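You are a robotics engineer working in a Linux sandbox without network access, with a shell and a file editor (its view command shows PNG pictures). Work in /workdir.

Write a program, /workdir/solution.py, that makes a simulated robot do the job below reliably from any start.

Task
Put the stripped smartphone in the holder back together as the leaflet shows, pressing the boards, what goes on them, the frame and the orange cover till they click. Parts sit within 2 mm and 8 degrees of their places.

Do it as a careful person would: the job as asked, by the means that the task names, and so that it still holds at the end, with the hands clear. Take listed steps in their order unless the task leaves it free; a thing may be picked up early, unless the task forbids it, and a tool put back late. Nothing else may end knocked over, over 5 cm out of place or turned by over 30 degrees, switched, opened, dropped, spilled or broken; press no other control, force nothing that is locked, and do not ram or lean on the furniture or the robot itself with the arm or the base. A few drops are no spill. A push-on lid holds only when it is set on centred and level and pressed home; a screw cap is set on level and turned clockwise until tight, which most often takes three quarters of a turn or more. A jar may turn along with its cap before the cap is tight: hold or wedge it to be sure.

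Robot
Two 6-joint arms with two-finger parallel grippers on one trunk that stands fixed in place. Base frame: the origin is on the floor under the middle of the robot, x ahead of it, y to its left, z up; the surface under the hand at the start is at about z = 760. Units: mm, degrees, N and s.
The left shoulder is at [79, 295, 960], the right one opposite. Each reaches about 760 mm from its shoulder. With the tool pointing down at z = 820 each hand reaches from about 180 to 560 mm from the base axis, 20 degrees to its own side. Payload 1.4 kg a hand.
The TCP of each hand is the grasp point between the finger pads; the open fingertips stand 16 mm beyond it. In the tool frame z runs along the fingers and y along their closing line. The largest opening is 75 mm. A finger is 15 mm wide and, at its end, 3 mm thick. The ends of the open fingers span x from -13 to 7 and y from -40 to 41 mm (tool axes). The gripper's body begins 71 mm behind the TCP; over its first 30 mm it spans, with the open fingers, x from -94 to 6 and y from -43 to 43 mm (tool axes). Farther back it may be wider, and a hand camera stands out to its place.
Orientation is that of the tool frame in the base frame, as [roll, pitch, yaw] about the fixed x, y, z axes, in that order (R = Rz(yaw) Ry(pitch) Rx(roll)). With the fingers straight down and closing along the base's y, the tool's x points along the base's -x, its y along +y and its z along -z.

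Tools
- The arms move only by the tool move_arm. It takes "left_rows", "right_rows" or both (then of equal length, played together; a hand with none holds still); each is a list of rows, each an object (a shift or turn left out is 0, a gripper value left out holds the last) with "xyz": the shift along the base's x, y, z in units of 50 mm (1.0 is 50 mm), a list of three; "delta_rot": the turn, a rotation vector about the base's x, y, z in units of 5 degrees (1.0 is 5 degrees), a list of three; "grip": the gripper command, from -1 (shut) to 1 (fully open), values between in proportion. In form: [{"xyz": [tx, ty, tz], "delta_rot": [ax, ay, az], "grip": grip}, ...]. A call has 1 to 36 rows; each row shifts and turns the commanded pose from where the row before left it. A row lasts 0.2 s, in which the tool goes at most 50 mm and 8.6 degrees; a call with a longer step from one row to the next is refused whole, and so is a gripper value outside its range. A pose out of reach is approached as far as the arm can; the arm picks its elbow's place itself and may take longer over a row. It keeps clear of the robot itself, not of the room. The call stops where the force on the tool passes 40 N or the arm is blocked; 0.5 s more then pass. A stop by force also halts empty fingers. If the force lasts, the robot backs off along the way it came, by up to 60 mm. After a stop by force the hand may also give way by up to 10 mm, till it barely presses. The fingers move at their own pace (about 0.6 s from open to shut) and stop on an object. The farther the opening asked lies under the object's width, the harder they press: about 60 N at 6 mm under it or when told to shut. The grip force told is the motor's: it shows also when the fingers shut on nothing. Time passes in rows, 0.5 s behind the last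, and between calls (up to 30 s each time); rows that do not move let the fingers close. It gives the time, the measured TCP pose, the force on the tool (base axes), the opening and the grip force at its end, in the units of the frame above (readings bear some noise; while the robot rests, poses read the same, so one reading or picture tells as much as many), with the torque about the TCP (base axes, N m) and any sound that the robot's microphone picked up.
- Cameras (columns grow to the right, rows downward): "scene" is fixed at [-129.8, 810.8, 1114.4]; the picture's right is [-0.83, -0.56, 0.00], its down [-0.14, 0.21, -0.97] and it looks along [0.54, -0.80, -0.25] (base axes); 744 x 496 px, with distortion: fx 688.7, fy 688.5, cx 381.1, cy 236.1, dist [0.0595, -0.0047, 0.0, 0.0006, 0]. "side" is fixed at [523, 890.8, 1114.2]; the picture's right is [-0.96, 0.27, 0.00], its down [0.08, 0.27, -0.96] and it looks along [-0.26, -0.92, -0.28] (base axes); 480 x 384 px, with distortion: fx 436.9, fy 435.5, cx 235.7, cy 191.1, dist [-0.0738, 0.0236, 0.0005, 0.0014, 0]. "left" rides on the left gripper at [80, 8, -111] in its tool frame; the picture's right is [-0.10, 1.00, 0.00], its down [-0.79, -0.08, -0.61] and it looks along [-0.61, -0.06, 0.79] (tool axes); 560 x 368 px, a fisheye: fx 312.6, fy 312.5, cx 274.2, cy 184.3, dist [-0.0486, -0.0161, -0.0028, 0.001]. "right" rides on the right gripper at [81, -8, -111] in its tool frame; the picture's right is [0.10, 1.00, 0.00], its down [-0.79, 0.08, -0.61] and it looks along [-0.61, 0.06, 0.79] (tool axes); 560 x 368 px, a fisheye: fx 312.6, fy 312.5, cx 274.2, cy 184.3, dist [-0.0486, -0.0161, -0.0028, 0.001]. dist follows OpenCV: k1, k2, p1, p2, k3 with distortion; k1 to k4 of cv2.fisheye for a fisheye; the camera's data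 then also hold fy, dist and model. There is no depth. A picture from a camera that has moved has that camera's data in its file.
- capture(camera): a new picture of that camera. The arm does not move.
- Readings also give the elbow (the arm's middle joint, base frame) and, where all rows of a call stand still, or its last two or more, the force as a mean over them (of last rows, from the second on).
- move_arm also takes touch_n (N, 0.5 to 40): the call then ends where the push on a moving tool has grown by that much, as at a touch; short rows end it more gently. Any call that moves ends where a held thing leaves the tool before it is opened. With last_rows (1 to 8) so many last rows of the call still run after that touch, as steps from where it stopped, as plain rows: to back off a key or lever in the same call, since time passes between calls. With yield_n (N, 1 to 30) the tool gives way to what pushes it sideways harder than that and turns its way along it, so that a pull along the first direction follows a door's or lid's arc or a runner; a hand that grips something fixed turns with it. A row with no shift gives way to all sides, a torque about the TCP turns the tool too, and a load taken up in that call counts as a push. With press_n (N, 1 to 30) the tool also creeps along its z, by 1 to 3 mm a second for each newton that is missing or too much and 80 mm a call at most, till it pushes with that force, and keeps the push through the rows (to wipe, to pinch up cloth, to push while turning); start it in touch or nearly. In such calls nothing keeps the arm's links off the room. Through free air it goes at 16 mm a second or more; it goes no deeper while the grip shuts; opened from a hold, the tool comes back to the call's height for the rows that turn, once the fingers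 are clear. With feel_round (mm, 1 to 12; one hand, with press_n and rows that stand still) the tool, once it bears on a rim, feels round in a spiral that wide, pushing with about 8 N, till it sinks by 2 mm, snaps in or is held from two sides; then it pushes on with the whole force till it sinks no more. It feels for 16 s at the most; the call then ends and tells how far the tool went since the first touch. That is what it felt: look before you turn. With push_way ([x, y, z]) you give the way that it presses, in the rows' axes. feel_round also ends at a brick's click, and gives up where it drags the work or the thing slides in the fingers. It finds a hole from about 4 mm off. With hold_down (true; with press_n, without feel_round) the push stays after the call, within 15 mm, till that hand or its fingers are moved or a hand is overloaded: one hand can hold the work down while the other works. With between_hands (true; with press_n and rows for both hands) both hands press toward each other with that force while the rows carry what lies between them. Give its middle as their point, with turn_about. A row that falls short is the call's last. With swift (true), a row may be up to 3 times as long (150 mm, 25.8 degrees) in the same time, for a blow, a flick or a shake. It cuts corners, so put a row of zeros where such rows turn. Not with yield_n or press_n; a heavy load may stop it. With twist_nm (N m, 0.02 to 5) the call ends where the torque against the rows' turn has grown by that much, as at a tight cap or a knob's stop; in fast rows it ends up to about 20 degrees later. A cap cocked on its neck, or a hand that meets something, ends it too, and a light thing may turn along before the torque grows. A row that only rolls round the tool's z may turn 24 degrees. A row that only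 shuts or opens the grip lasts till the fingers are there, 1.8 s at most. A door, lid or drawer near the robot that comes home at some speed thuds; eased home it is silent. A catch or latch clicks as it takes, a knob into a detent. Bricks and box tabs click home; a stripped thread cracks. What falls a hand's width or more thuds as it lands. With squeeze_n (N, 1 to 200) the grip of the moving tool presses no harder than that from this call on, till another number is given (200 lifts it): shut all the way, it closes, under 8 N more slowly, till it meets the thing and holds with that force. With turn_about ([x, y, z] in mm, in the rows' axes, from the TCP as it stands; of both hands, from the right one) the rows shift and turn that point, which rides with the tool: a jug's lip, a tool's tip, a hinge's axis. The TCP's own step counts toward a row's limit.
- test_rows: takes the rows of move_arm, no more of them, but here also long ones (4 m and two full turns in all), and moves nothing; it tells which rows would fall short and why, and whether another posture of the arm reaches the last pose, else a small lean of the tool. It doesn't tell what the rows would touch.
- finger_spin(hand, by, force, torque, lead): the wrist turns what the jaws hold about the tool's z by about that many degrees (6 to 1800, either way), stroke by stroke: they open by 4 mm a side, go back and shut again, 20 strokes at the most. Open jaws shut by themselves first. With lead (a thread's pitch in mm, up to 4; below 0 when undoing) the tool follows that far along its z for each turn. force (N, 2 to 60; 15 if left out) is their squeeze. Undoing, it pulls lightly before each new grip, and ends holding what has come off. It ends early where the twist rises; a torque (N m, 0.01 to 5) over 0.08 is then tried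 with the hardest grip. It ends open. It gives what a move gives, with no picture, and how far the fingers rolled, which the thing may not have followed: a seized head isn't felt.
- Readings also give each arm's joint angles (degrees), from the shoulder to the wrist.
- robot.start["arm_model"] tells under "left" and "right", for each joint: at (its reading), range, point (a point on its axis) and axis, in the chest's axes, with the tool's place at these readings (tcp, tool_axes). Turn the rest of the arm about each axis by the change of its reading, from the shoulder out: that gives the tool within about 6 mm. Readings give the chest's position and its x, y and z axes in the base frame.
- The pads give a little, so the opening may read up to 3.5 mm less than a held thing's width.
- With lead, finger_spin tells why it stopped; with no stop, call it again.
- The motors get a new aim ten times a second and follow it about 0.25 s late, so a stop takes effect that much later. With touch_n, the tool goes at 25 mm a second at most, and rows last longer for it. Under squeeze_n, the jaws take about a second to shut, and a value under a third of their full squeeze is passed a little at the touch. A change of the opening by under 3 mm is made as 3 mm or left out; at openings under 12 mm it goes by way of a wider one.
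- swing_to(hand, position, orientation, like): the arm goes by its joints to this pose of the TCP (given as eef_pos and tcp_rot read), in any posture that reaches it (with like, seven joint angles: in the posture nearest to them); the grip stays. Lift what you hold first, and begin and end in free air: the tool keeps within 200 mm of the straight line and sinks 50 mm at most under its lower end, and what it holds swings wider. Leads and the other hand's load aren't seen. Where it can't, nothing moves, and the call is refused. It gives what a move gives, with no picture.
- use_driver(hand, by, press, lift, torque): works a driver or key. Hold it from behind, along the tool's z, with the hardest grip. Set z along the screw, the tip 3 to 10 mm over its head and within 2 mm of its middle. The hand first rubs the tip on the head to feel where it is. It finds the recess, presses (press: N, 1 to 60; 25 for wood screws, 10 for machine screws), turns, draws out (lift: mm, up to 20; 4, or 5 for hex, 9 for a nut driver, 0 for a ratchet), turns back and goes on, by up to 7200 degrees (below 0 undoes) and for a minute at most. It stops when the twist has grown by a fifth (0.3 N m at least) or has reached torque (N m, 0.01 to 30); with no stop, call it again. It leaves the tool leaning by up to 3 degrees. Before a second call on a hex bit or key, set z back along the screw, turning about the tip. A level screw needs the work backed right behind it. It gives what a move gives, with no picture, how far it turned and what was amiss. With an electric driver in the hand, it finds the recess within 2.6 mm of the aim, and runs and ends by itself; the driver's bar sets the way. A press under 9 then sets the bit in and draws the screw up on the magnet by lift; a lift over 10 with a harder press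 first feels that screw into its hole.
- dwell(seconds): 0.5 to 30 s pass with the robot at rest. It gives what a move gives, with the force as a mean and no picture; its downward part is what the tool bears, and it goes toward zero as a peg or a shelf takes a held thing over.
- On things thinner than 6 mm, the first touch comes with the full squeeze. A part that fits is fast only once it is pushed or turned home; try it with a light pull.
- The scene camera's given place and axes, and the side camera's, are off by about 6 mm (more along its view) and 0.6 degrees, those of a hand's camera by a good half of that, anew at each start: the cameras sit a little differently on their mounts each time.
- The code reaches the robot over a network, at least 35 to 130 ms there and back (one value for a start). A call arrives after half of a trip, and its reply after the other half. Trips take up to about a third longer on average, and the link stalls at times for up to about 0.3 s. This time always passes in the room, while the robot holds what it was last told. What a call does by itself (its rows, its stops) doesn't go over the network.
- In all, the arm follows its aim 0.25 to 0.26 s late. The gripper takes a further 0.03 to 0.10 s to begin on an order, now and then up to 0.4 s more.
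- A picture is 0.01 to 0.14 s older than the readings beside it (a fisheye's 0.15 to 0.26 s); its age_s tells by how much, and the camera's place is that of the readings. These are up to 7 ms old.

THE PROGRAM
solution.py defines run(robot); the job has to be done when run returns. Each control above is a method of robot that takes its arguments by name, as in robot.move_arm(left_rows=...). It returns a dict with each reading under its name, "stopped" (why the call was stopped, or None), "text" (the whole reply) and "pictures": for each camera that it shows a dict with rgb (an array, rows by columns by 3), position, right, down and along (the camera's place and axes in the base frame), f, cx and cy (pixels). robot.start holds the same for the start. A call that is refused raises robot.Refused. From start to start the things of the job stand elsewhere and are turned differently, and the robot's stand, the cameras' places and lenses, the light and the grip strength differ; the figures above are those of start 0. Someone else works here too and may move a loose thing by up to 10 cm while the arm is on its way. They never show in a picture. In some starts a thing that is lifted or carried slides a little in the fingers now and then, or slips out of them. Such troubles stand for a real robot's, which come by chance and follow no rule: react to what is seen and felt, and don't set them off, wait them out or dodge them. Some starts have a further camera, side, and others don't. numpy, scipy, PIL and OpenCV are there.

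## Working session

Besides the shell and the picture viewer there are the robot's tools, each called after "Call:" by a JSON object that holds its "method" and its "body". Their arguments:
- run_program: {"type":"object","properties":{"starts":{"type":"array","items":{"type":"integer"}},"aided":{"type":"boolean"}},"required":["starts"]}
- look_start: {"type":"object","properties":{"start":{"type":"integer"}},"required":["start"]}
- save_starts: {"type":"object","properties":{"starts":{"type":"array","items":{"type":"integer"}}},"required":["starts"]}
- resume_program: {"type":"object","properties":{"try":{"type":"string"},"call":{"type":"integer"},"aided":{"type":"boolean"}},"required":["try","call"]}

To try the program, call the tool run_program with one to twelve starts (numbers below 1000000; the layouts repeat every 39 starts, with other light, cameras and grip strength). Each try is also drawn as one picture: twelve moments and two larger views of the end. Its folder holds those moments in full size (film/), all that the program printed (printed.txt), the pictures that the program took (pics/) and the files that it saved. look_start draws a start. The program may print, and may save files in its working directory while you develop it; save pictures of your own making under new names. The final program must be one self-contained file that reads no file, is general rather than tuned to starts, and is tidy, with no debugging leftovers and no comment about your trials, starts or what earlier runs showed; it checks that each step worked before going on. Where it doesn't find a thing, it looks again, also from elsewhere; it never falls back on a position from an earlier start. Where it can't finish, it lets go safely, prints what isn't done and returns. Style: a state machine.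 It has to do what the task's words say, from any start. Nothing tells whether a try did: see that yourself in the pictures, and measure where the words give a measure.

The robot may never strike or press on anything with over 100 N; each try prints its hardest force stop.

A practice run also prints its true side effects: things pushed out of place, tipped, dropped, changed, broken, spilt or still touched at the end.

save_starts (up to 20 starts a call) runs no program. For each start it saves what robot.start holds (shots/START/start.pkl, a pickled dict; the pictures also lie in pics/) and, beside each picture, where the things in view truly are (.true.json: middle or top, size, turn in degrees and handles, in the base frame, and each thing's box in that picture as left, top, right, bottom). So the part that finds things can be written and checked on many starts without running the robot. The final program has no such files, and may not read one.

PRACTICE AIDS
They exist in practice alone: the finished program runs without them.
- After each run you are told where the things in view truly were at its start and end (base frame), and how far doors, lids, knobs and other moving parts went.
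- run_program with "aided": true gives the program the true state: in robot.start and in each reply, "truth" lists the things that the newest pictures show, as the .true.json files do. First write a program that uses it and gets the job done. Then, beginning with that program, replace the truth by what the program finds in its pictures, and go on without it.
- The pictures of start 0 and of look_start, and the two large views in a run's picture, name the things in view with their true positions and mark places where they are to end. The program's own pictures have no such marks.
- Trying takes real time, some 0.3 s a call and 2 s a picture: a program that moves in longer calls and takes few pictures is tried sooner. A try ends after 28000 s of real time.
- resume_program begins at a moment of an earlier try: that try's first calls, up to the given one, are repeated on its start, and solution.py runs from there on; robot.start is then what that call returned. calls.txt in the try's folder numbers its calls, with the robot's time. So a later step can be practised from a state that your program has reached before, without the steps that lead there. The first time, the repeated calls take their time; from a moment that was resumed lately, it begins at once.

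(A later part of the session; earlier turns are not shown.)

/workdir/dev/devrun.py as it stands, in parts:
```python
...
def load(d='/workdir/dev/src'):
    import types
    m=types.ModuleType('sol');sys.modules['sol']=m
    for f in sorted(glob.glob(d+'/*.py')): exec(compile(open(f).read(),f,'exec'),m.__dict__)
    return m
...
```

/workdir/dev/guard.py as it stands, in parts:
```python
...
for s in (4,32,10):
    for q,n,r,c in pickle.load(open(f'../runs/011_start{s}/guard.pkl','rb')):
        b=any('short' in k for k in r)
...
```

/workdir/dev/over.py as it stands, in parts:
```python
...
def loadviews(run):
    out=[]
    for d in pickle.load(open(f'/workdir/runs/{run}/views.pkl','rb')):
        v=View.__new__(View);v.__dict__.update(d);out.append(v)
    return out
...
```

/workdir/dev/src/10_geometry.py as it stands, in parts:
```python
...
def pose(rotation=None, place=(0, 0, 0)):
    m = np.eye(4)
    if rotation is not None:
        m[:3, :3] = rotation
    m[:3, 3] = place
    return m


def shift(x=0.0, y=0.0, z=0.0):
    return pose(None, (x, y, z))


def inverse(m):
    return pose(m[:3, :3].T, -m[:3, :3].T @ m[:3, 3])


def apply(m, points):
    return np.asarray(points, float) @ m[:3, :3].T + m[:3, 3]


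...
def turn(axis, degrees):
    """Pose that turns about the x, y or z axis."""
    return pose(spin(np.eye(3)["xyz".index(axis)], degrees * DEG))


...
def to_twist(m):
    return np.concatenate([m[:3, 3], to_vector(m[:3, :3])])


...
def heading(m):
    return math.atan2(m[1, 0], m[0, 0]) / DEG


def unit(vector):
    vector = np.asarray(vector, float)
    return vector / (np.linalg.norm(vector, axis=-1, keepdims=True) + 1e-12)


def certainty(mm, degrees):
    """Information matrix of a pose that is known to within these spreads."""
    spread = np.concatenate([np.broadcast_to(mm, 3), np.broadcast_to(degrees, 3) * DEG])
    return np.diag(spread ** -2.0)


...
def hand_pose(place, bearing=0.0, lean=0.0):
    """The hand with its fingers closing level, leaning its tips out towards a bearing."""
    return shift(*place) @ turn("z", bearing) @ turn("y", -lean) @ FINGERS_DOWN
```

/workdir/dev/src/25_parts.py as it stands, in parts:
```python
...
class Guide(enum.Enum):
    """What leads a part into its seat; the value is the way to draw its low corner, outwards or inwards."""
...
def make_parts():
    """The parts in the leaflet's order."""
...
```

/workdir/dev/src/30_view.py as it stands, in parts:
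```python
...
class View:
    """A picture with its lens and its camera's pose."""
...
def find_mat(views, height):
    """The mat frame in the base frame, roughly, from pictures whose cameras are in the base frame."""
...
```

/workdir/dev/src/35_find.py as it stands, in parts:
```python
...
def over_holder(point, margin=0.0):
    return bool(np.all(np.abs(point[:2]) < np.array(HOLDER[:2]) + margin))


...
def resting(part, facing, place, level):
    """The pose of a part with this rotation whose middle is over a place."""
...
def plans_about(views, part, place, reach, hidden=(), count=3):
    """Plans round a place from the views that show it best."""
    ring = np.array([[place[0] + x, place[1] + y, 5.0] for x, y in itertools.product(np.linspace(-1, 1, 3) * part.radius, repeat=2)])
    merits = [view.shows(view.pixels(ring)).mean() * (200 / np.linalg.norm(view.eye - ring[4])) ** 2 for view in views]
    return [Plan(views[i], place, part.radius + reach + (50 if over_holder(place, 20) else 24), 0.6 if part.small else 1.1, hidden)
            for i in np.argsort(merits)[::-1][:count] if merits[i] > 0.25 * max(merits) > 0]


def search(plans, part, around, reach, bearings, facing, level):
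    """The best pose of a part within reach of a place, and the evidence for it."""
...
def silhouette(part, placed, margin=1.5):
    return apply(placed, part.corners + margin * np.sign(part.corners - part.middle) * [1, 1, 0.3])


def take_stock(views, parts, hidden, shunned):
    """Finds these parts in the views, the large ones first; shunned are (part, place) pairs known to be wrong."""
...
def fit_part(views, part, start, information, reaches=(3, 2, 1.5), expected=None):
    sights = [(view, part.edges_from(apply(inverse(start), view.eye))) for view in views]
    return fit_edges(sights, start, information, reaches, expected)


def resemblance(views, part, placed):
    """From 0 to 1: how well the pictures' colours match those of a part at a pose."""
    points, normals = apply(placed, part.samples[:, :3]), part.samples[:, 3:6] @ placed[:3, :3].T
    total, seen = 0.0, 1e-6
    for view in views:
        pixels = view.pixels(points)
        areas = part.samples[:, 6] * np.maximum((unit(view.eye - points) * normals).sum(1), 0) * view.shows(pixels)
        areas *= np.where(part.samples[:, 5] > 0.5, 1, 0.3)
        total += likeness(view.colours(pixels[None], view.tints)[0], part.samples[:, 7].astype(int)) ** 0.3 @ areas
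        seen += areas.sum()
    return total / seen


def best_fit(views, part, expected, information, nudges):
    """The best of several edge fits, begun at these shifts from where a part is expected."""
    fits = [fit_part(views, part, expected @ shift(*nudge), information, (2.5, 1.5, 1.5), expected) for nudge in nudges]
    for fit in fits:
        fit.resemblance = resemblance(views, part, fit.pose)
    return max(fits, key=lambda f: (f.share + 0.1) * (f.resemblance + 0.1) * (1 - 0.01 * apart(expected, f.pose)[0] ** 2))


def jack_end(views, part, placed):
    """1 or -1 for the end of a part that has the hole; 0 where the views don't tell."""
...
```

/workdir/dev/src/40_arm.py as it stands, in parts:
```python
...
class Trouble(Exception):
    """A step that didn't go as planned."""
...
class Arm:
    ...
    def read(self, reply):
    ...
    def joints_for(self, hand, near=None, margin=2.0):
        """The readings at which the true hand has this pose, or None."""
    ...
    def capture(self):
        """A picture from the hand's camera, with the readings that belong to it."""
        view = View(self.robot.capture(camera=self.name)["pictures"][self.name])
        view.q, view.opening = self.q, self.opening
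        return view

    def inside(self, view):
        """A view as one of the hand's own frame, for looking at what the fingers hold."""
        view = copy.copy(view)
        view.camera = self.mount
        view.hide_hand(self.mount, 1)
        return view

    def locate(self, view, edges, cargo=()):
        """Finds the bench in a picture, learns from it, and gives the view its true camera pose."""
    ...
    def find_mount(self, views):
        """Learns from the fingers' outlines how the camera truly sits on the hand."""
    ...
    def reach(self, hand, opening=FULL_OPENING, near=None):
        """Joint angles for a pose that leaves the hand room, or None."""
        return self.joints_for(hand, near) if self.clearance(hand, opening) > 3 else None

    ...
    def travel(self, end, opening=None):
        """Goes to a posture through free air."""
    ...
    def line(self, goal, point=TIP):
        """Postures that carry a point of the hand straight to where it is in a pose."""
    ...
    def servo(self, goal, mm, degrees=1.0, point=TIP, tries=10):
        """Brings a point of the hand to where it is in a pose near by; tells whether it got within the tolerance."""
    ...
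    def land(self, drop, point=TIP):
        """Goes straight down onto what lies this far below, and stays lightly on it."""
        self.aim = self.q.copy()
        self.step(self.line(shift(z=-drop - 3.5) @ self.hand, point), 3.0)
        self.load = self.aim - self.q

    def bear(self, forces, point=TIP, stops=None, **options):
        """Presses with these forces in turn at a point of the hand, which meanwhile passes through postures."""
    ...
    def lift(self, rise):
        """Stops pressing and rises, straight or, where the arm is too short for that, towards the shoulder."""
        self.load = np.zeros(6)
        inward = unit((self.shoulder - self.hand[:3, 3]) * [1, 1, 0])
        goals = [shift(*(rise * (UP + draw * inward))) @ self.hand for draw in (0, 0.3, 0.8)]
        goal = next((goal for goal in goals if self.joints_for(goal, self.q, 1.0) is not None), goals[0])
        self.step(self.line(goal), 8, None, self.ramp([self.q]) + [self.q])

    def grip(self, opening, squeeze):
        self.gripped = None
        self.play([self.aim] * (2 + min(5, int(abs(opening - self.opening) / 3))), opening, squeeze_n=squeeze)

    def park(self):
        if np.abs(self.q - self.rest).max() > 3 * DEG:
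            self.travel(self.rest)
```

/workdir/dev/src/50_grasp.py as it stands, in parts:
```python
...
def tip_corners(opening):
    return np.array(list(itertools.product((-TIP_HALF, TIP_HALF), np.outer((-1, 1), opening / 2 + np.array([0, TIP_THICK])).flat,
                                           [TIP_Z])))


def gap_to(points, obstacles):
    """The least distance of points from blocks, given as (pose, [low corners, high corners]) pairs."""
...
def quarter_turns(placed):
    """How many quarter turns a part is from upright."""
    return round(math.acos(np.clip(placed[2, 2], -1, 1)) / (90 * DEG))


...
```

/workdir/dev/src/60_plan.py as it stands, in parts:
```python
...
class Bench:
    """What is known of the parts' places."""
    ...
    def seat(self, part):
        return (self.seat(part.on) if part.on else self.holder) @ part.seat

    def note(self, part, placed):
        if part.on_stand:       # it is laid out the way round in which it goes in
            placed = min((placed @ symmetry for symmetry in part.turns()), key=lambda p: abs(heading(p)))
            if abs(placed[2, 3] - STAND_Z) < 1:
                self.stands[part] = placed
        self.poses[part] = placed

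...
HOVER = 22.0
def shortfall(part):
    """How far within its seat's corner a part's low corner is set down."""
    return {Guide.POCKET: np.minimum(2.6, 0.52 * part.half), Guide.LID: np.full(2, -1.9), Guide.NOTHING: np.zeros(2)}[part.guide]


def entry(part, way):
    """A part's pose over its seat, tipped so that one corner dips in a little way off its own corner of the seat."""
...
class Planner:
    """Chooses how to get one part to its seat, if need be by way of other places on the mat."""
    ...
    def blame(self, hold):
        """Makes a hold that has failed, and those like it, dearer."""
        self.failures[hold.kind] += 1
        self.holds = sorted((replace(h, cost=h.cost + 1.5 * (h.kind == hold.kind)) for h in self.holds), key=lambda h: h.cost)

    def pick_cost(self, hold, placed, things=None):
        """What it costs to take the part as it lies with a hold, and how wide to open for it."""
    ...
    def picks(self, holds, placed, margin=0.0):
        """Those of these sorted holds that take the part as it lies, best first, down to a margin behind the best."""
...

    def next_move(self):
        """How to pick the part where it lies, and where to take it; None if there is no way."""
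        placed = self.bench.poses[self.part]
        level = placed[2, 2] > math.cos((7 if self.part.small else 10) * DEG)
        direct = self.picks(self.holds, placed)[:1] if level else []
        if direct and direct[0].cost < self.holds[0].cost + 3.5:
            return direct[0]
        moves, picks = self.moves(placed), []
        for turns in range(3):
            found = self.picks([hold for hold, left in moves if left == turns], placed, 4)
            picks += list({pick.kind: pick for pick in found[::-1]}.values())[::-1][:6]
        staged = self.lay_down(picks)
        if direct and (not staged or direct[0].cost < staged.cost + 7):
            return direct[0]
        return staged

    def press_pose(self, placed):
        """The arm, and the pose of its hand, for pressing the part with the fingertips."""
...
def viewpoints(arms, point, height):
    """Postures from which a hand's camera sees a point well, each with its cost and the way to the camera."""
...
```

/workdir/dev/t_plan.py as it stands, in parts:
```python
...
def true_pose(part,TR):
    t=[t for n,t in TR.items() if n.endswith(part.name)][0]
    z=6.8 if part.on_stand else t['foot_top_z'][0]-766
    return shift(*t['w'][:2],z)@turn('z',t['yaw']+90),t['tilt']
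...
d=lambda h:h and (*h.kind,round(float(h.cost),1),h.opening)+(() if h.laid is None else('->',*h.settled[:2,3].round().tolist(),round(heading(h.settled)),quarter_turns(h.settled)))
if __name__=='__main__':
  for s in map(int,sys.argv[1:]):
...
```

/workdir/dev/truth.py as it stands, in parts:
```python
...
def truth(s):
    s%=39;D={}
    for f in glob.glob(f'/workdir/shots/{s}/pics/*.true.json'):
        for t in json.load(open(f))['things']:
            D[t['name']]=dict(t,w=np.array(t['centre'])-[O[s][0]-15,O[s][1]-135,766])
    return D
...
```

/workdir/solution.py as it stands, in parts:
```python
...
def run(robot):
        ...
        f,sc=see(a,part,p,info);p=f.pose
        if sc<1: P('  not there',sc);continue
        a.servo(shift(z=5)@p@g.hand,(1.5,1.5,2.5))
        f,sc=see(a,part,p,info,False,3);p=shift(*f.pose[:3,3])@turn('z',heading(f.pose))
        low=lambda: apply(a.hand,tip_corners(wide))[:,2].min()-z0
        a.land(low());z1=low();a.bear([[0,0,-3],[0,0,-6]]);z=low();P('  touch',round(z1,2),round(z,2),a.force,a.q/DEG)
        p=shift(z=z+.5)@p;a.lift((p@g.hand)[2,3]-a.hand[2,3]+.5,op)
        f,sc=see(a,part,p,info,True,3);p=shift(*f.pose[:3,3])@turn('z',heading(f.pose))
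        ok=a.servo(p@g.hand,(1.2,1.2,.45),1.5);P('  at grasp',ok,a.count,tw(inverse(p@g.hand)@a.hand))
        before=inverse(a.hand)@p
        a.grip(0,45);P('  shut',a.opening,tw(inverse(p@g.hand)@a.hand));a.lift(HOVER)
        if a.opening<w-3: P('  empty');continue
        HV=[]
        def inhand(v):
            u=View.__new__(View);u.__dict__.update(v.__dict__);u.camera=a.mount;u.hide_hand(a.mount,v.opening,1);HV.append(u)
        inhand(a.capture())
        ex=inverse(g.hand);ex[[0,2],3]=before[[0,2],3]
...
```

```bash
cd /workdir/dev; python3 - <<'EOF'
def sub(f,a,b,n=1):
    s=open('/workdir/dev/src/'+f).read(); assert a in s,(f,a); open('/workdir/dev/src/'+f,'w').write(s.replace(a,b,n))
sub('60_plan.py','''    def next_move(self):
        """How to pick the part where it lies, and where to take it; None if there is no way."""
        placed = self.bench.poses[self.part]
        level = placed[2, 2] > math.cos((7 if self.part.small else 10) * DEG)
        direct = self.picks(self.holds, placed)[:1] if level else []
''','''    def next_move(self, aside=False):
        """How to pick the part where it lies, and where to take it; None if there is no way."""
        placed = self.bench.poses[self.part]
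        level = placed[2, 2] > math.cos((7 if self.part.small else 10) * DEG)
        direct = self.picks(self.holds, placed)[:1] if level and not aside else []
''')
sub('35_find.py','''def resemblance(views''','''def lying(placed, rise, tilt):
    """Information matrix of a part that lies on something, with its height and tilt known so well."""
    to_outer = np.kron(np.eye(2), placed[:3, :3])
    return to_outer.T @ certainty((2, 2, rise), (tilt, tilt, 8)) @ to_outer


def lies_flat(placed):
    return np.abs(placed[2, :3]).max() > math.cos(1.5 * DEG)


def fit_lying(views, part, start):
    """The pose of a part on the bench, from a rough one."""
    if not lies_flat(start):
        return fit_part(views, part, start, lying(start, 1.2, 8 if part.small else 3), (4, 3, 2, 1.5)).pose
    flat = fit_part(views, part, start, lying(start, 0.03, 0.05))
    free = flat if part.small else fit_part(views, part, flat.pose, lying(start, 2, 3), (6, 4, 2.5, 1.5))
    return free.pose if free.matched > 1.15 * flat.matched + 5 else flat.pose


def resemblance(views''')
EOF
cat > src/70_job.py <<'EOF'


# ---------------------------------------------------------------- the job

class State(enum.Enum):
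    CALIBRATE, SURVEY, NEXT, EXAMINE, PLAN, PICK, LAY_DOWN, INSERT, CHECK, PRESS, RECOVER, FINISH, DONE = range(13)


SQUEEZE = 45
DRAG_LOAD = 4.0
MOST_SETBACKS = 12
SURVEY_STOPS = (((-90, 0, 0, 0), (-70, 110, 0, -10), (-70, 250, 15, -10), (-150, 260, 0, -15), (-150, 100, -20, -15),
                 (-40, 30, -30, 20)),
                ((-150, 20, 20, -10), (-20, 80, -45, 0), (10, 190, -20, 5), (-20, 310, 20, 0), (-130, 330, 30, -10),
                 (-160, 180, 0, -20)))      # the left hand's x, y, bearing and lean


class Job:
    """The state machine: each state is a method that returns the next one."""

    def __init__(self, robot):
        self.robot, self.bench = robot, Bench()
        self.arms = [Arm(robot, name) for name in ("left", "right")]
        self.arm = self.arms[0]
        self.planners, self.setbacks = {}, Counter()
        self.part = self.hold = None
        self.held = None        # the part's pose in the hand
        self.examined = False       # whether the part's lie has been seen from near by
        self.lost_at = None     # where to look first for a part whose place is unknown
        self.shunned = []
        self.surveys = 0
        self.views = []

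    def run(self):
        state = State.CALIBRATE
        while state is not State.DONE:
            log(f"== {state.name} {self.part and self.part.name} t {self.robot.t} cpu {time.process_time():.0f}")  # dev
            try:
                state = getattr(self, state.name.lower())()
            except (Trouble, self.robot.Refused) as trouble:
                log("TROUBLE", trouble, self.arm.reply["stopped"])  # dev
                state = self.setback(State.RECOVER) if state is not State.FINISH else State.DONE
        left = [part.name for part in self.bench.parts if part not in self.bench.seated]
        print("Not done: " + ", ".join(left) if left else "The phone is assembled.")

    def setback(self, then):
        self.setbacks[self.part] += 1
        return then if self.setbacks[self.part] <= MOST_SETBACKS else State.FINISH

    @property
    def planner(self):
        if self.part not in self.planners:
            self.planners[self.part] = Planner(self.bench, self.arms, self.part)
        return self.planners[self.part]

    @property
    def due(self):
        return next((part for part in self.bench.parts if part not in self.bench.seated), None)

    # -- looking

    def use(self, arm):
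        if arm is not self.arm:
            self.arm.park()
        self.arm = arm
        return arm

    def look(self):
        cargo = [apply(self.held, self.part.corners)] if self.arm.gripped else []
        view = self.arm.locate(self.arm.capture(), BENCH_EDGES, cargo)
        keep(view, self)  # dev
        return view

    def look_round(self, point, views, count, along=None):
        """Adds pictures of a point from other sides, if asked from along a line, till there are so many."""
        def cost(option):
            effort, arm, _, sight = option
            nearest = max((sight @ unit(view.eye - point) for view in views), default=0)
            askew = 0 if along is None else max(0, 0.5 - abs(sight @ along))
            return effort + 3 * (arm is not self.arm) + 0.15 * max(0, 38 - math.acos(min(nearest, 1)) / DEG) + 12 * askew

        while len(views) < count:
            options = viewpoints(self.arms, point, 31 if over_holder(point, 45) else 14)
            if not options:
                raise Trouble("there is nowhere to look from")
            _, arm, q, _ = min(options, key=cost)
            self.use(arm).travel(q, FULL_OPENING)
            views = views + [self.look()]
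        return views

    def others(self, parts):
        return [KNOB_CORNERS] + [silhouette(part, placed) for part, placed in self.bench.poses.items() if part not in parts]

    def spot(self, views, expected, reach):
        """The part's pose, if it lies as expected and within reach of there."""
        part, middle = self.part, apply(expected, self.part.middle)
        if over_holder(middle):
            nudges = [(x, y, 0) for x, y in itertools.product((-2, 0, 2), repeat=2)]
            fit = best_fit(views, part, expected, certainty((2, 2, 0.4), (2, 2, 5)), nudges)
            log("  spot on holder", fit.share, fit.resemblance, tw(inverse(expected) @ fit.pose))  # dev
            return fit.pose if fit.share > 0.3 else None
        plans = plans_about(views, part, middle, reach, self.others([part]))
        swings = np.linspace(-1, 1, 5) * min(16, 2 * reach)
        find = plans and search(plans, part, middle, reach, swings, expected, apply(expected, part.corners)[:, 2].min())
        log("  spot", find and find.score, find and tw(inverse(expected) @ find.pose))  # dev
        return fit_lying(views, part, find.pose) if find and find.score > 0.6 else None

    def fit_held(self, views, spread):
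        """Refines the part's pose in the fingers, where it may have slid by about so much."""
        axis = self.hold.grasp.grip.axis
        mm, degrees = np.array([spread, spread, 0.25]), np.array([0.6, 0.6, 0.8])
        mm[axis], degrees[axis] = 0.3, 1.5
        nudges = np.outer((0, -1, 1, -2, 2) if spread > 1 else (0,), spread * np.eye(3)[1 - axis])
        fit = best_fit([self.arm.inside(view) for view in views], self.part, self.held, certainty(mm, degrees), nudges)
        log(f"  held share {fit.share:.2f} like {fit.resemblance:.2f}", tw(inverse(self.held) @ fit.pose))  # dev
        self.held = fit.pose
        views[-1].part = views[-1].hand @ self.held  # dev
        return fit

    def tour(self, arm, stops):
        """Pictures over an arm's side of the bench, with the fingers at several openings."""
        views = []
        for x, y, bearing, lean in stops:
            postures = (arm.reach(hand_pose((x, y * arm.side, 100), bearing * arm.side, lean + more)) for more in (0, 10, 20, 30))
            q = next((q for q in postures if q is not None), None)
            if q is not None:
                self.use(arm).travel(q, (70, 20, 45)[len(views) % 3])
                views.append(arm.capture())
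        return views

    # -- states: finding things

    def calibrate(self):
        """Finds the mat, and learns how each hand and its camera truly stand."""
        pictures = self.robot.start["pictures"]
        height = min(apply(arm.reading, TIP)[2] for arm in self.arms) * 0 + 766
        mat = find_mat([View(picture) for picture in pictures.values()], height)
        for arm in self.arms[::-1]:
            arm.base = inverse(mat)
            arm.park()
        for arm in self.arms:
            views = self.tour(arm, SURVEY_STOPS[0])
            arm.find_mount(views)
            self.views += [arm.locate(view, BENCH_EDGES) for view in views]
        for view in self.views: keep(view, self)  # dev
        return State.SURVEY

    def survey(self):
        """Looks for all loose parts over the whole bench."""
        bench = self.bench
        if self.surveys:
            self.views = [arm.locate(view, BENCH_EDGES) for arm in sorted(self.arms, key=lambda arm: arm is not self.arm)
                          for view in self.tour(arm, SURVEY_STOPS[self.surveys % 2])]
            for view in self.views: keep(view, self)  # dev
        self.surveys += 1
        loose = [part for part in bench.parts if part not in bench.seated]
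        found = take_stock(self.views, loose, [HOLDER_CORNERS] + self.others(loose), self.shunned)
        for part in loose:
            if part in found:
                log(f"  found {part.name} {found[part].score:.2f} {found[part].level}", tw(found[part].pose))  # dev
                bench.note(part, found[part].pose)
        self.lost_at, self.examined = None, False
        return State.NEXT

    def next(self):
        if self.part is not self.due:
            self.part, self.examined = self.due, False
        if self.part is None:
            return State.FINISH
        return State.PLAN if self.part in self.bench.poses else self.setback(State.SURVEY)

    def examine(self):
        """Looks at the part from near by, or for it round where it was last."""
        part, bench = self.part, self.bench
        point = apply(bench.poses[part], part.middle) if part in bench.poses else self.lost_at
        views = self.look_round(point, [], 2)
        find = take_stock(views, [part], self.others([part]), self.shunned).get(part)
        bench.poses.pop(part, None)
        if not find:
            return self.setback(State.SURVEY)
        placed = fit_lying(views, part, find.pose)
        log(f"  examined {find.score:.2f} {find.level}", tw(placed))  # dev
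        middle = apply(placed, part.middle)
        self.examined = np.linalg.norm(middle - point) < 30
        if self.examined and part.jack and quarter_turns(placed) == 0:
            while not jack_end(views, part, placed) and len(views) < 5:
                views = self.look_round(middle, views, len(views) + 1, placed[:3, 1])
                placed = fit_lying(views, part, placed)
            log("  jack", jack_end(views, part, placed), len(views))  # dev
            placed = placed @ turn("z", 180 * (jack_end(views, part, placed) < 0))
        views[-1].part = placed  # dev
        bench.note(part, placed)
        return State.PLAN if self.examined else self.setback(State.PLAN)

    def plan(self):
        """Chooses the next move of the part or, if it is hemmed in, of a neighbour."""
        part, bench = self.part, self.bench
        placed = bench.poses[part]
        if not self.examined and (part.jack or placed[2, 2] < math.cos(1.5 * DEG)):
            return State.EXAMINE
        self.hold = self.planner.next_move(aside=part is not self.due)
        if self.hold:
            log("  hold", self.hold.kind, round(self.hold.cost, 1), self.hold.grasp.grip.middle, self.hold.settled is not None and tw(self.hold.settled))  # dev
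            return State.PICK
        gaps = {other: gap_to(apply(placed, part.skirt), [(there, other.blocks)]) + 5 * self.setbacks[other]
                for other, there in bench.poses.items() if other is not part and other not in bench.seated}
        if part is self.due and min(gaps.values(), default=math.inf) < 20:
            self.setbacks[part] += 1
            self.part, self.examined = min(gaps, key=gaps.get), False
            return self.setback(State.PLAN)
        return self.setback(State.EXAMINE if part is self.due else State.NEXT)

    # -- states: moving things

    def pick(self):
        part, hold = self.part, self.hold
        arm, grasp, placed = self.use(hold.arm), hold.grasp, hold.turned
        arm.travel(arm.joints_for(shift(z=HOVER) @ placed @ grasp.hand), hold.opening)
        views = [self.look()]
        placed = self.spot(views, placed, 8)
        if placed is None:
            return self.setback(State.EXAMINE)
        self.bench.poses[part] = placed
        if self.planner.pick_cost(hold, placed)[0] == math.inf:
            return self.setback(State.PLAN)
        top = apply(placed, part.corners)[:, 2].max()
        rise = top + 2.5 - apply(placed @ grasp.hand, tip_corners(hold.opening))[:, 2].min()
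        arm.servo(shift(z=rise) @ placed @ grasp.hand, (1.5, 1.5, 2), 1.5)
        views.append(self.look())
        placed = self.spot(views[-1:], placed, 2)
        if placed is None:
            return self.setback(State.RECOVER)
        views[-1].part = placed  # dev
        there = arm.servo(placed @ grasp.hand, (1.2, 1.2, 0.45), 1.2)
        log("  at grasp", there, arm.count, tw(inverse(placed @ grasp.hand) @ arm.hand), arm.q / DEG)  # dev
        self.held = inverse(grasp.hand)
        self.held[[0, 2], 3] = (inverse(arm.hand) @ placed)[[0, 2], 3]
        arm.clicked = False
        arm.grip(0, SQUEEZE)
        log("  shut", arm.opening - grasp.grip.width)  # dev
        if not -3.6 < arm.opening - grasp.grip.width < 1.2:
            arm.grip(hold.opening, 10)
            self.planner.blame(hold)
            return self.setback(State.RECOVER)
        arm.gripped = arm.opening
        del self.bench.poses[part]
        arm.lift(HOVER)
        self.fit_held([self.look()], 1.2)
        return State.INSERT if hold.laid is None else State.LAY_DOWN

    def let_go(self, spare):
        """Eases off, opens by a little and rises; gives the part's pose as it was let go."""
        arm, width = self.arm, self.hold.grasp.grip.width
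        arm.bear([-1.5 * UP], self.held[:3, 3])
        placed = arm.hand @ self.held
        arm.grip(min(width + spare, FULL_OPENING), 10)
        log("  opened", arm.opening - width)  # dev
        arm.lift(18)
        return placed

    def lay_down(self):
        part, hold, arm = self.part, self.hold, self.arm
        if hold.laid is None:
            self.hold = hold = self.planner.lay_down([replace(hold, cost=0.0)])
            if hold is None:
                raise Trouble("there is no room to lay the part down")
        hand = hold.laid @ hold.grasp.hand
        arm.travel(arm.joints_for(shift(z=HOVER) @ hand))
        self.look()
        arm.servo(shift(z=6) @ hand, (3, 3, 2), 2)
        arm.land(apply(arm.hand @ self.held, part.corners)[:, 2].min())
        middle = apply(self.let_go(hold.opening - hold.grasp.grip.width), part.middle)
        self.bench.poses[part] = resting(part, hold.settled, middle, 0.0)
        self.examined = hold.grasp.laying is None or abs(hold.grasp.lean) < 45
        return State.NEXT

    def land_corner(self, corner, wanted, accept):
        """Sets a point of the held part down over its seat; gives by how much it is off, if that is accepted."""
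        part, arm, goal = self.part, self.arm, self.bench.seat(self.part)
        bias = np.zeros(2)
        arm.servo(shift(z=part.rim + 4.5) @ goal @ wanted @ inverse(self.held), (1.5, 1.5, 2), 1.2, apply(self.held, corner))
        self.views = self.views[-1:] + [self.look()]
        self.fit_held(self.views, 1.2)
        for _ in range(3):
            point = apply(self.held, corner)
            arm.servo(goal @ shift(*bias, part.rim + 1.6) @ wanted @ inverse(self.held), (0.7, 0.7, 1.1),
                      np.clip(30 / part.radius, 0.35, 1), point)
            hover = apply(inverse(goal) @ arm.hand, point) - apply(wanted, corner)  # dev
            arm.land(apply(inverse(goal) @ arm.hand, point)[2], point)
            view = self.look()
            placed = view.part = inverse(goal) @ view.hand @ self.held
            miss = apply(placed, corner) - apply(wanted, corner)
            view.part = goal @ placed  # dev
            log("  landed", arm.count, hover, "->", miss, f"yaw {heading(placed):.1f}")  # dev
            if accept(miss[:2], heading(placed)):
                return miss[:2]
            bias -= 0.5 * np.clip(miss[:2], -2, 2)
            arm.lift(part.rim + 2.5 - miss[2])
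        return None

    def drag(self, point, way, room, first):
        """Draws a point of the hand along x and y in turn, this far to a wall each; tells whether the walls held it."""
        arm, axes = self.arm, self.bench.seat(self.part)[:3, :3]
        start, pull = apply(arm.hand, point), np.array([0, 0, -DRAG_LOAD])
        arm.bear([axes @ pull], point)
        for axis in (first, 1 - first):
            arrived = False
            trace = []  # dev
            for force in (2.2, 3.2, 4.2, 5.2, 6.2):
                pull[axis] = way[axis] * force
                arm.bear([axes @ pull], point)
                beyond = way * (axes.T @ (apply(arm.hand, point) - start))[:2] - room
                trace.append(beyond[axis])  # dev
                if beyond.max() > 5 or beyond.min() < -room.max() - 4:
                    log("  slid", axis, np.array(trace), beyond)  # dev
                    return False
                if arrived:
                    break
                arrived = beyond[axis] > -0.3
            log("  dragged", axis, np.array(trace))  # dev
            pull[axis] = way[axis] * 2.0
        arm.bear([axes @ pull], point)
        return True

    def seek(self, way, first):
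        """One try at getting the held part into its seat; tells whether it seems to be in."""
        part, arm, goal = self.part, self.arm, self.bench.seat(self.part)
        inward, short = way * part.guide.value, np.abs(shortfall(part))
        if part.guide is Guide.NOTHING:
            return self.land_corner(np.zeros(3), np.eye(4), lambda miss, yaw: np.abs(miss).max() < 0.9
                                    and abs(yaw) * DEG * part.radius < 0.7) is not None
        corner = np.array([*way * part.half, 0])
        miss = self.land_corner(corner, entry(part, way), lambda miss, _: np.all((inward * miss < short - 0.6) & (inward * miss > -2.6)))
        point = apply(self.held, corner)
        if miss is None or not self.drag(point, inward, short - inward * miss, first):
            return False
        view = self.look()
        view.part = view.hand @ self.held  # dev
        off = (apply(inverse(goal) @ view.hand, point) - corner) * [*inward, 1]
        log("  cornered", way, off, f"yaw {heading(inverse(goal) @ view.hand @ self.held):.1f}")  # dev
        if off[:2].min() < -1.5 or off[:2].max() > 2.2:
            return False
        if part.clicks or not part.small:
            level = pose(goal[:3, :3], apply(arm.hand, point) - goal[:3, :3] @ corner - 0.5 * UP) @ inverse(self.held)
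            stops = arm.line(level, point)
            arm.bear([goal[:3, :3] @ [*2.5 * inward, -7]] * len(stops), point, stops)
            arm.bear([-7 * UP, -10 * UP], self.held[:3, 3])
            view = self.look()
            view.part = view.hand @ self.held  # dev
            off = to_twist(inverse(goal) @ view.hand @ self.held)
            log("  level", tw(inverse(goal) @ view.hand @ self.held))  # dev
            return arm.clicked or np.abs(off[:2]).max() < 2.0
        return True

    def push_home(self, point):
        """Presses ever harder till it clicks."""
        for forces in ((10, 14, 18, 21, 24), (27, 30, 33)):
            if not self.arm.clicked:
                self.arm.bear([-force * UP for force in forces], point)
                log("  pressed", self.arm.force, self.arm.clicked, apply(self.arm.hand, point) - self.bench.seat(self.part)[:3, 3])  # dev

    def insert(self):
        part, hold, arm, goal = self.part, self.hold, self.arm, self.bench.seat(self.part)
        arm.travel(arm.joints_for(shift(z=part.rim + 10) @ goal @ hold.grasp.hand))
        self.views = [self.look()]
        log("  q", arm.q / DEG)  # dev
        for attempt in range(5):
            first = attempt % 2 if part.guide is Guide.POCKET else 0
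            if self.seek(hold.ways[attempt % len(hold.ways)], first) or arm.clicked:
                if part.clicks:
                    self.push_home(self.held[:3, 3])
                if arm.clicked or not part.clicks or attempt:
                    self.bench.poses[part] = self.let_go(2.5)
                    return State.CHECK
            arm.lift(part.rim + 5)
        self.planner.blame(hold)
        return self.setback(State.LAY_DOWN)

    def check(self):
        """Sees how the part lies after it was let go over its seat."""
        part, arm, goal = self.part, self.arm, self.bench.seat(self.part)
        if not arm.clicked or DEV_CHECK:  # dev
         if True:  # dev
            arm.grip(min(self.hold.grasp.grip.width + 40, FULL_OPENING), SQUEEZE)
            self.views = self.look_round(apply(goal, part.middle), [self.look()], 2)
            nudges = [(x, y, 0) for x, y in itertools.product((-2, 0, 2), repeat=2)] + [(0, 0, 2)]
            fit = best_fit(self.views, part, goal, certainty(1.5, 6), nudges)
            off = np.abs(to_twist(inverse(goal) @ fit.pose))
            log(f"  check share {fit.share:.2f} like {fit.resemblance:.2f}", tw(inverse(goal) @ fit.pose))  # dev
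            for view in self.views: view.part = fit.pose  # dev
            self.bench.poses[part] = fit.pose
            if arm.clicked: pass  # dev
            elif part.clicks and off[:2].max() < 1.8 and self.setbacks[part] % 2 == 0:
                return State.PRESS
            elif part.clicks or off[:2].max() > 1.6 or off[2] > 1.2 or off[3:5].max() > 7 * DEG:
                self.examined = True
                self.planner.blame(self.hold)
                return self.setback(State.PLAN if fit.share > 0.35 else State.EXAMINE)
        self.bench.poses[part] = goal
        self.bench.seated.append(part)
        return State.NEXT

    def press(self):
        """Presses the part home with the fingertips."""
        part = self.part
        option = self.planner.press_pose(self.bench.seat(part))
        if option:
            arm, hand, point = option
            self.use(arm).travel(arm.joints_for(shift(z=8) @ hand), part.press_opening)
            self.look()
            arm.servo(shift(z=3.5) @ hand, (1, 1, 1.2), 1, point)
            arm.clicked = False
            arm.land(apply(arm.hand, point)[2] - apply(hand, point)[2], point)
            self.push_home(point)
            arm.lift(18)
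        return State.CHECK if self.arm.clicked else self.setback(State.CHECK)

    def recover(self):
        """Gets the hand free after something went wrong."""
        part, arm = self.part, self.arm
        if arm.gripped and arm.clicked:
            self.let_go(2.5)
            return State.CHECK
        if part and part not in self.bench.poses:
            self.lost_at = apply(arm.hand, TIP) * [1, 1, 0]
        if apply(arm.hand, TIP)[2] < 45:
            arm.lift(15)
        if arm.gripped:
            self.planner.blame(self.hold)
            self.hold = replace(self.hold, laid=None)
            return State.LAY_DOWN
        return State.EXAMINE if part else State.CALIBRATE

    def finish(self):
        """Lets go of whatever is held, low over the bench, and clears the hands away."""
        arm = self.arm
        if arm.gripped:
            self.lay_down()
        arm.park()
        return State.DONE


def run(robot):
    Job(robot).run()
EOF
cat > pre.py <<'EOF'
import sys; sys.path.insert(0,'/workdir/dev')
import devrun,pickle,time
from truth import truth
S=devrun.load(); globals().update({k:v for k,v in S.__dict__.items() if not k.startswith('__')})
np.set_printoptions(precision=2,suppress=True,linewidth=200)
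_f={}
def P(*a):
    if 'log' not in _f: _f['log']=open('log.txt','w')
    print(*[round(x,2) if isinstance(x,float) else x for x in a],file=_f['log'],flush=True)
def tw(m): return to_twist(m)*[1,1,1,57.3,57.3,57.3]
OUT=[]
def flush(n=0):
    if 'v' not in _f: _f['v']=open('views2.pkl','wb')
    while len(OUT)>n: v=OUT.pop(0);pickle.dump({k:x for k,x in v.__dict__.items() if k not in('tints','fit','free')}|{'free':np.packbits(v.free),'share':v.fit.share,'matched':v.fit.matched},_f['v'])
    _f['v'].flush()
def keep(v,job):
    v.tag=(job.arm.name,job.part and job.part.name);v.n=getattr(v,'n',job.robot.n);v.held=job.held if job.arm.gripped else None;v.mount=job.arm.mount;OUT.append(v);flush(3)
    if v.fit.share<.45: P('  (bench share',v.fit.share,v.fit.matched,'call',v.n,')')
S.log,S.keep,S.tw,S.time,S.DEV_CHECK=P,keep,tw,time,False
def loadviews(run):
    f=open(f'/workdir/runs/{run}/views2.pkl','rb');out=[]
    while True:
        try: d=pickle.load(f)
        except EOFError: return out
        v=View.__new__(View);v.__dict__.update(d);v.free=np.unpackbits(v.free).reshape(v.rgb.shape[:2])>0;out.append(v)
EOF
cat > t_stock.py <<'EOF'
from pre import *
from t_plan import true_pose
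import glob
def old(run):
    out=[]
    for d in pickle.load(open(f'/workdir/runs/{run}/views.pkl','rb')):
        v=View.__new__(View);d.pop('tints',0);v.__dict__.update(d)
        if v.tag[1]=='survey': out.append(v)
    return out
def report(run,V):
    s=int(run.split('start')[1]);TR=truth(s);parts=make_parts();t=time.process_time()
    F=take_stock(V,parts,[HOLDER_CORNERS,KNOB_CORNERS],[]);out=[];lo=9
    for p in parts:
        q,tilt=true_pose(p,TR);c=[t for n,t in TR.items() if n.endswith(p.name)][0]['w']
        if p not in F: out.append(f'MISSING {p.name} {c} tilt {tilt}');continue
        f=F[p];m=apply(f.pose,p.middle);e=np.linalg.norm((m-c)[:2]);n=180 if p.jack else 360/p.symmetry;dy=(heading(f.pose)-heading(q)+n/2)%n-n/2;ft=np.degrees(np.arccos(min(1,f.pose[2,2])));lo=min(lo,f.score)
        if e>3 or (abs(dy)>10 and p.symmetry<12 and tilt<50) or abs(ft-tilt)>3 or abs(m[2]-c[2])>2.5 or f.score<1.1 or tilt>15: out.append(f'{"WRONG " if e>8 else ""}{p.name} {c} e {e:.1f} dz {m[2]-c[2]:.1f} dy {dy:.0f} tilt {ft:.0f}/{tilt} sc {f.score:.2f}')
    print(run,len(V),f'cpu {time.process_time()-t:.0f} low {lo:.2f}',*out,sep='\n    ' if len(out)>1 else ' ',flush=True)
if __name__=='__main__':
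    for pat in sys.argv[1:]:
      for r in sorted(glob.glob('../runs/'+pat)):
        run=r.split('/')[-1]
        report(run,old(run) if run<'022' else [v for v in loadviews(run) if v.tag[1] is None][:12])
EOF
(python3 t_stock.py '021_start[13]*' > /tmp/o1 2>&1 & python3 t_stock.py '021_start[2458]*' >/tmp/o2 2>&1; wait); cat /tmp/o1 /tmp/o2
```

```text
021_start1
    12
    cpu 16 low 1.16
    selfie camera [70. 46.  3.] e 5.1 dz 1.5 dy -37 tilt 90/0 sc 2.08
    earpiece [ 68. -67.   3.] e 1.9 dz -0.5 dy 13 tilt 0/0 sc 1.38
    WRONG shield can [-150.  135.    9.] e 311.1 dz -13.2 dy 54 tilt 0/0 sc 1.66
    WRONG connector clip [-97. -75.   9.] e 88.3 dz -0.4 dy 3 tilt 0/0 sc 2.62
021_start10
    12
    cpu 13 low 1.24
    WRONG selfie camera [-108.   10.    3.] e 333.9 dz -6.5 dy 34 tilt 0/0 sc 1.45
    WRONG connector clip [-97. -75.   9.] e 154.9 dz -0.4 dy 4 tilt 0/0 sc 2.50
021_start30
    10
    cpu 14 low 0.92
    MISSING selfie camera [ 35. 203.   3.] tilt 0
    WRONG wide camera [  -7. -137.    3.] e 267.7 dz -0.4 dy -10 tilt 0/0 sc 0.92
    WRONG link strip [-164.  219.    0.] e 282.5 dz -3.2 dy 52 tilt 0/5 sc 1.58
    WRONG connector clip [-97. -75.   9.] e 224.3 dz -0.4 dy 39 tilt 0/0 sc 2.31
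021_start32
    12
    cpu 11 low 1.23
    WRONG headphone module [-205.  -49.   -3.] e 111.4 dz 5.8 dy -22 tilt 0/0 sc 1.65
    WRONG selfie camera [  42. -195.    3.] e 501.8 dz -4.5 dy -9 tilt 90/0 sc 1.64
    wide camera [ 76. 270.   3.] e 2.7 dz -0.4 dy 2 tilt 180/0 sc 1.23
    link strip [-192. -103.    0.] e 0.4 dz 2.4 dy -2 tilt 13/5 sc 1.34
    WRONG connector clip [-97. -75.   9.] e 197.5 dz -0.4 dy -4 tilt 0/0 sc 2.62
021_start28
    12
    cpu 14 low 1.39
    WRONG selfie camera [-123. -215.    3.] e 532.3 dz -6.5 dy 20 tilt 0/0 sc 1.39
    WRONG connector clip [-97. -75.   9.] e 76.9 dz -0.4 dy -18 tilt 0/0 sc 2.68
021_start4
    12
    cpu 15 low 1.26
    WRONG selfie camera [-151.  184.    3.] e 272.5 dz -6.5 dy 3 tilt 0/0 sc 1.26
    WRONG shield can [-150.  135.    9.] e 301.1 dz -7.2 dy 46 tilt 0/0 sc 1.48
    WRONG wide camera [-81. 316.   3.] e 651.2 dz -2.5 dy 38 tilt 50/0 sc 1.34
    WRONG connector clip [-97. -75.   9.] e 72.6 dz -0.4 dy -13 tilt 0/0 sc 2.61
Traceback (most recent call last):
  File "/workdir/dev/t_stock.py", line 23, in <module>
    report(run,old(run) if run<'022' else [v for v in loadviews(run) if v.tag[1] is None][:12])
               ~~~^^^^^
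  File "/workdir/dev/t_stock.py", line 6, in old
    for d in pickle.load(open(f'/workdir/runs/{run}/views.pkl','rb')):
                         ~~~~^^^^^^^^^^^^^^^^^^^^^^^^^^^^^^^^^^^^^^^
FileNotFoundError: [Errno 2] No such file or directory: '/workdir/runs/021_start5/views.pkl'
```

```bash
cd /workdir; ls; ls dev dev/src; wc -l dev/src/*; cat dev/pre.py; cat dev/devrun.py
```

```text
dev
pics
runs
shots
solution.py
start0
t2.py
truth_tab.py
dev:
__pycache__
an14.py
an14b.py
an16.py
ba.pkl
ba.py
cal.py
cam.py
close.py
col.py
devrun.py
dyn.py
dyn2.py
edge.py
fba.py
fuse.py
gba.pkl
gba.py
gba2.py
guard.py
kin.py
leaf.py
mont.py
ortho.py
over.py
pba.py
pba_battery.pkl
pba_charging.pkl
pba_clip.pkl
pba_cover.pkl
pba_earpiece.pkl
pba_frame.pkl
pba_headphone.pkl
pba_logic.pkl
pba_loud.pkl
pba_main.pkl
pba_motor.pkl
pba_selfie.pkl
pba_shield.pkl
pba_sim.pkl
pba_strip.pkl
pba_wide.pkl
plot.py
pre.py
reach.py
s16_32.pkl
s16_9.pkl
src
src_021
t_find.py
t_mat.py
t_plan.py
t_seat.py
t_stock.py
truth.py
views.pkl
xl.py
zoom.py

dev/src:
10_geometry.py
20_shapes.py
25_parts.py
30_view.py
35_find.py
40_arm.py
50_grasp.py
60_plan.py
70_job.py
   104 dev/src/10_geometry.py
   106 dev/src/20_shapes.py
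   228 dev/src/25_parts.py
   203 dev/src/30_view.py
   269 dev/src/35_find.py
   399 dev/src/40_arm.py
   107 dev/src/50_grasp.py
   254 dev/src/60_plan.py
   444 dev/src/70_job.py
  2114 total
import sys; sys.path.insert(0,'/workdir/dev')
import devrun,pickle,time
from truth import truth
S=devrun.load(); globals().update({k:v for k,v in S.__dict__.items() if not k.startswith('__')})
np.set_printoptions(precision=2,suppress=True,linewidth=200)
_f={}
def P(*a):
    if 'log' not in _f: _f['log']=open('log.txt','w')
    print(*[round(x,2) if isinstance(x,float) else x for x in a],file=_f['log'],flush=True)
def tw(m): return to_twist(m)*[1,1,1,57.3,57.3,57.3]
OUT=[]
def flush(n=0):
    if 'v' not in _f: _f['v']=open('views2.pkl','wb')
    while len(OUT)>n: v=OUT.pop(0);pickle.dump({k:x for k,x in v.__dict__.items() if k not in('tints','fit','free')}|{'free':np.packbits(v.free),'share':v.fit.share,'matched':v.fit.matched},_f['v'])
    _f['v'].flush()
def keep(v,job):
    v.tag=(job.arm.name,job.part and job.part.name);v.n=getattr(v,'n',job.robot.n);v.held=job.held if job.arm.gripped else None;v.mount=job.arm.mount;OUT.append(v);flush(3)
    if v.fit.share<.45: P('  (bench share',v.fit.share,v.fit.matched,'call',v.n,')')
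S.log,S.keep,S.tw,S.time,S.DEV_CHECK=P,keep,tw,time,False
def loadviews(run):
    f=open(f'/workdir/runs/{run}/views2.pkl','rb');out=[]
    while True:
        try: d=pickle.load(f)
        except EOFError: return out
        v=View.__new__(View);v.__dict__.update(d);v.free=np.unpackbits(v.free).reshape(v.rgb.shape[:2])>0;out.append(v)
"""dev harness: loads src/*.py into one namespace, records every call"""
import glob,pickle,os,time,sys,traceback
sys.path.insert(0,'/workdir/dev')
def load(d='/workdir/dev/src'):
    import types
    m=types.ModuleType('sol');sys.modules['sol']=m
    for f in sorted(glob.glob(d+'/*.py')): exec(compile(open(f).read(),f,'exec'),m.__dict__)
    return m
class Rec:
    def __init__(s,robot):
        s.robot=robot;s.start=robot.start;s.Refused=robot.Refused;s.n=0;s.f=open('rec.pkl','wb');s.put('start',{},robot.start);s.t=0;s.truth=robot.start.get('truth')
    def put(s,name,kw,r): pickle.dump((name,kw,r),s.f);s.f.flush()
    def __getattr__(s,name):
        def call(**kw):
            s.n+=1
            try: r=getattr(s.robot,name)(**kw)
            except s.Refused as e: s.put(name,kw,{'refused':str(e)}); raise
            s.t=r.get('t',s.t);s.put(name,kw,r)
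            if r.get('truth'): s.truth=r['truth']
            return r
        return call
def records(run):
    f=open(f'/workdir/runs/{run}/rec.pkl','rb')
    while True:
        try: yield pickle.load(f)
        except EOFError: return
def startno(): return int(os.getcwd().split('start')[-1].split('_')[0])
class Stub:
    def __init__(s,start): s.start={k:v for k,v in start.items()}
```

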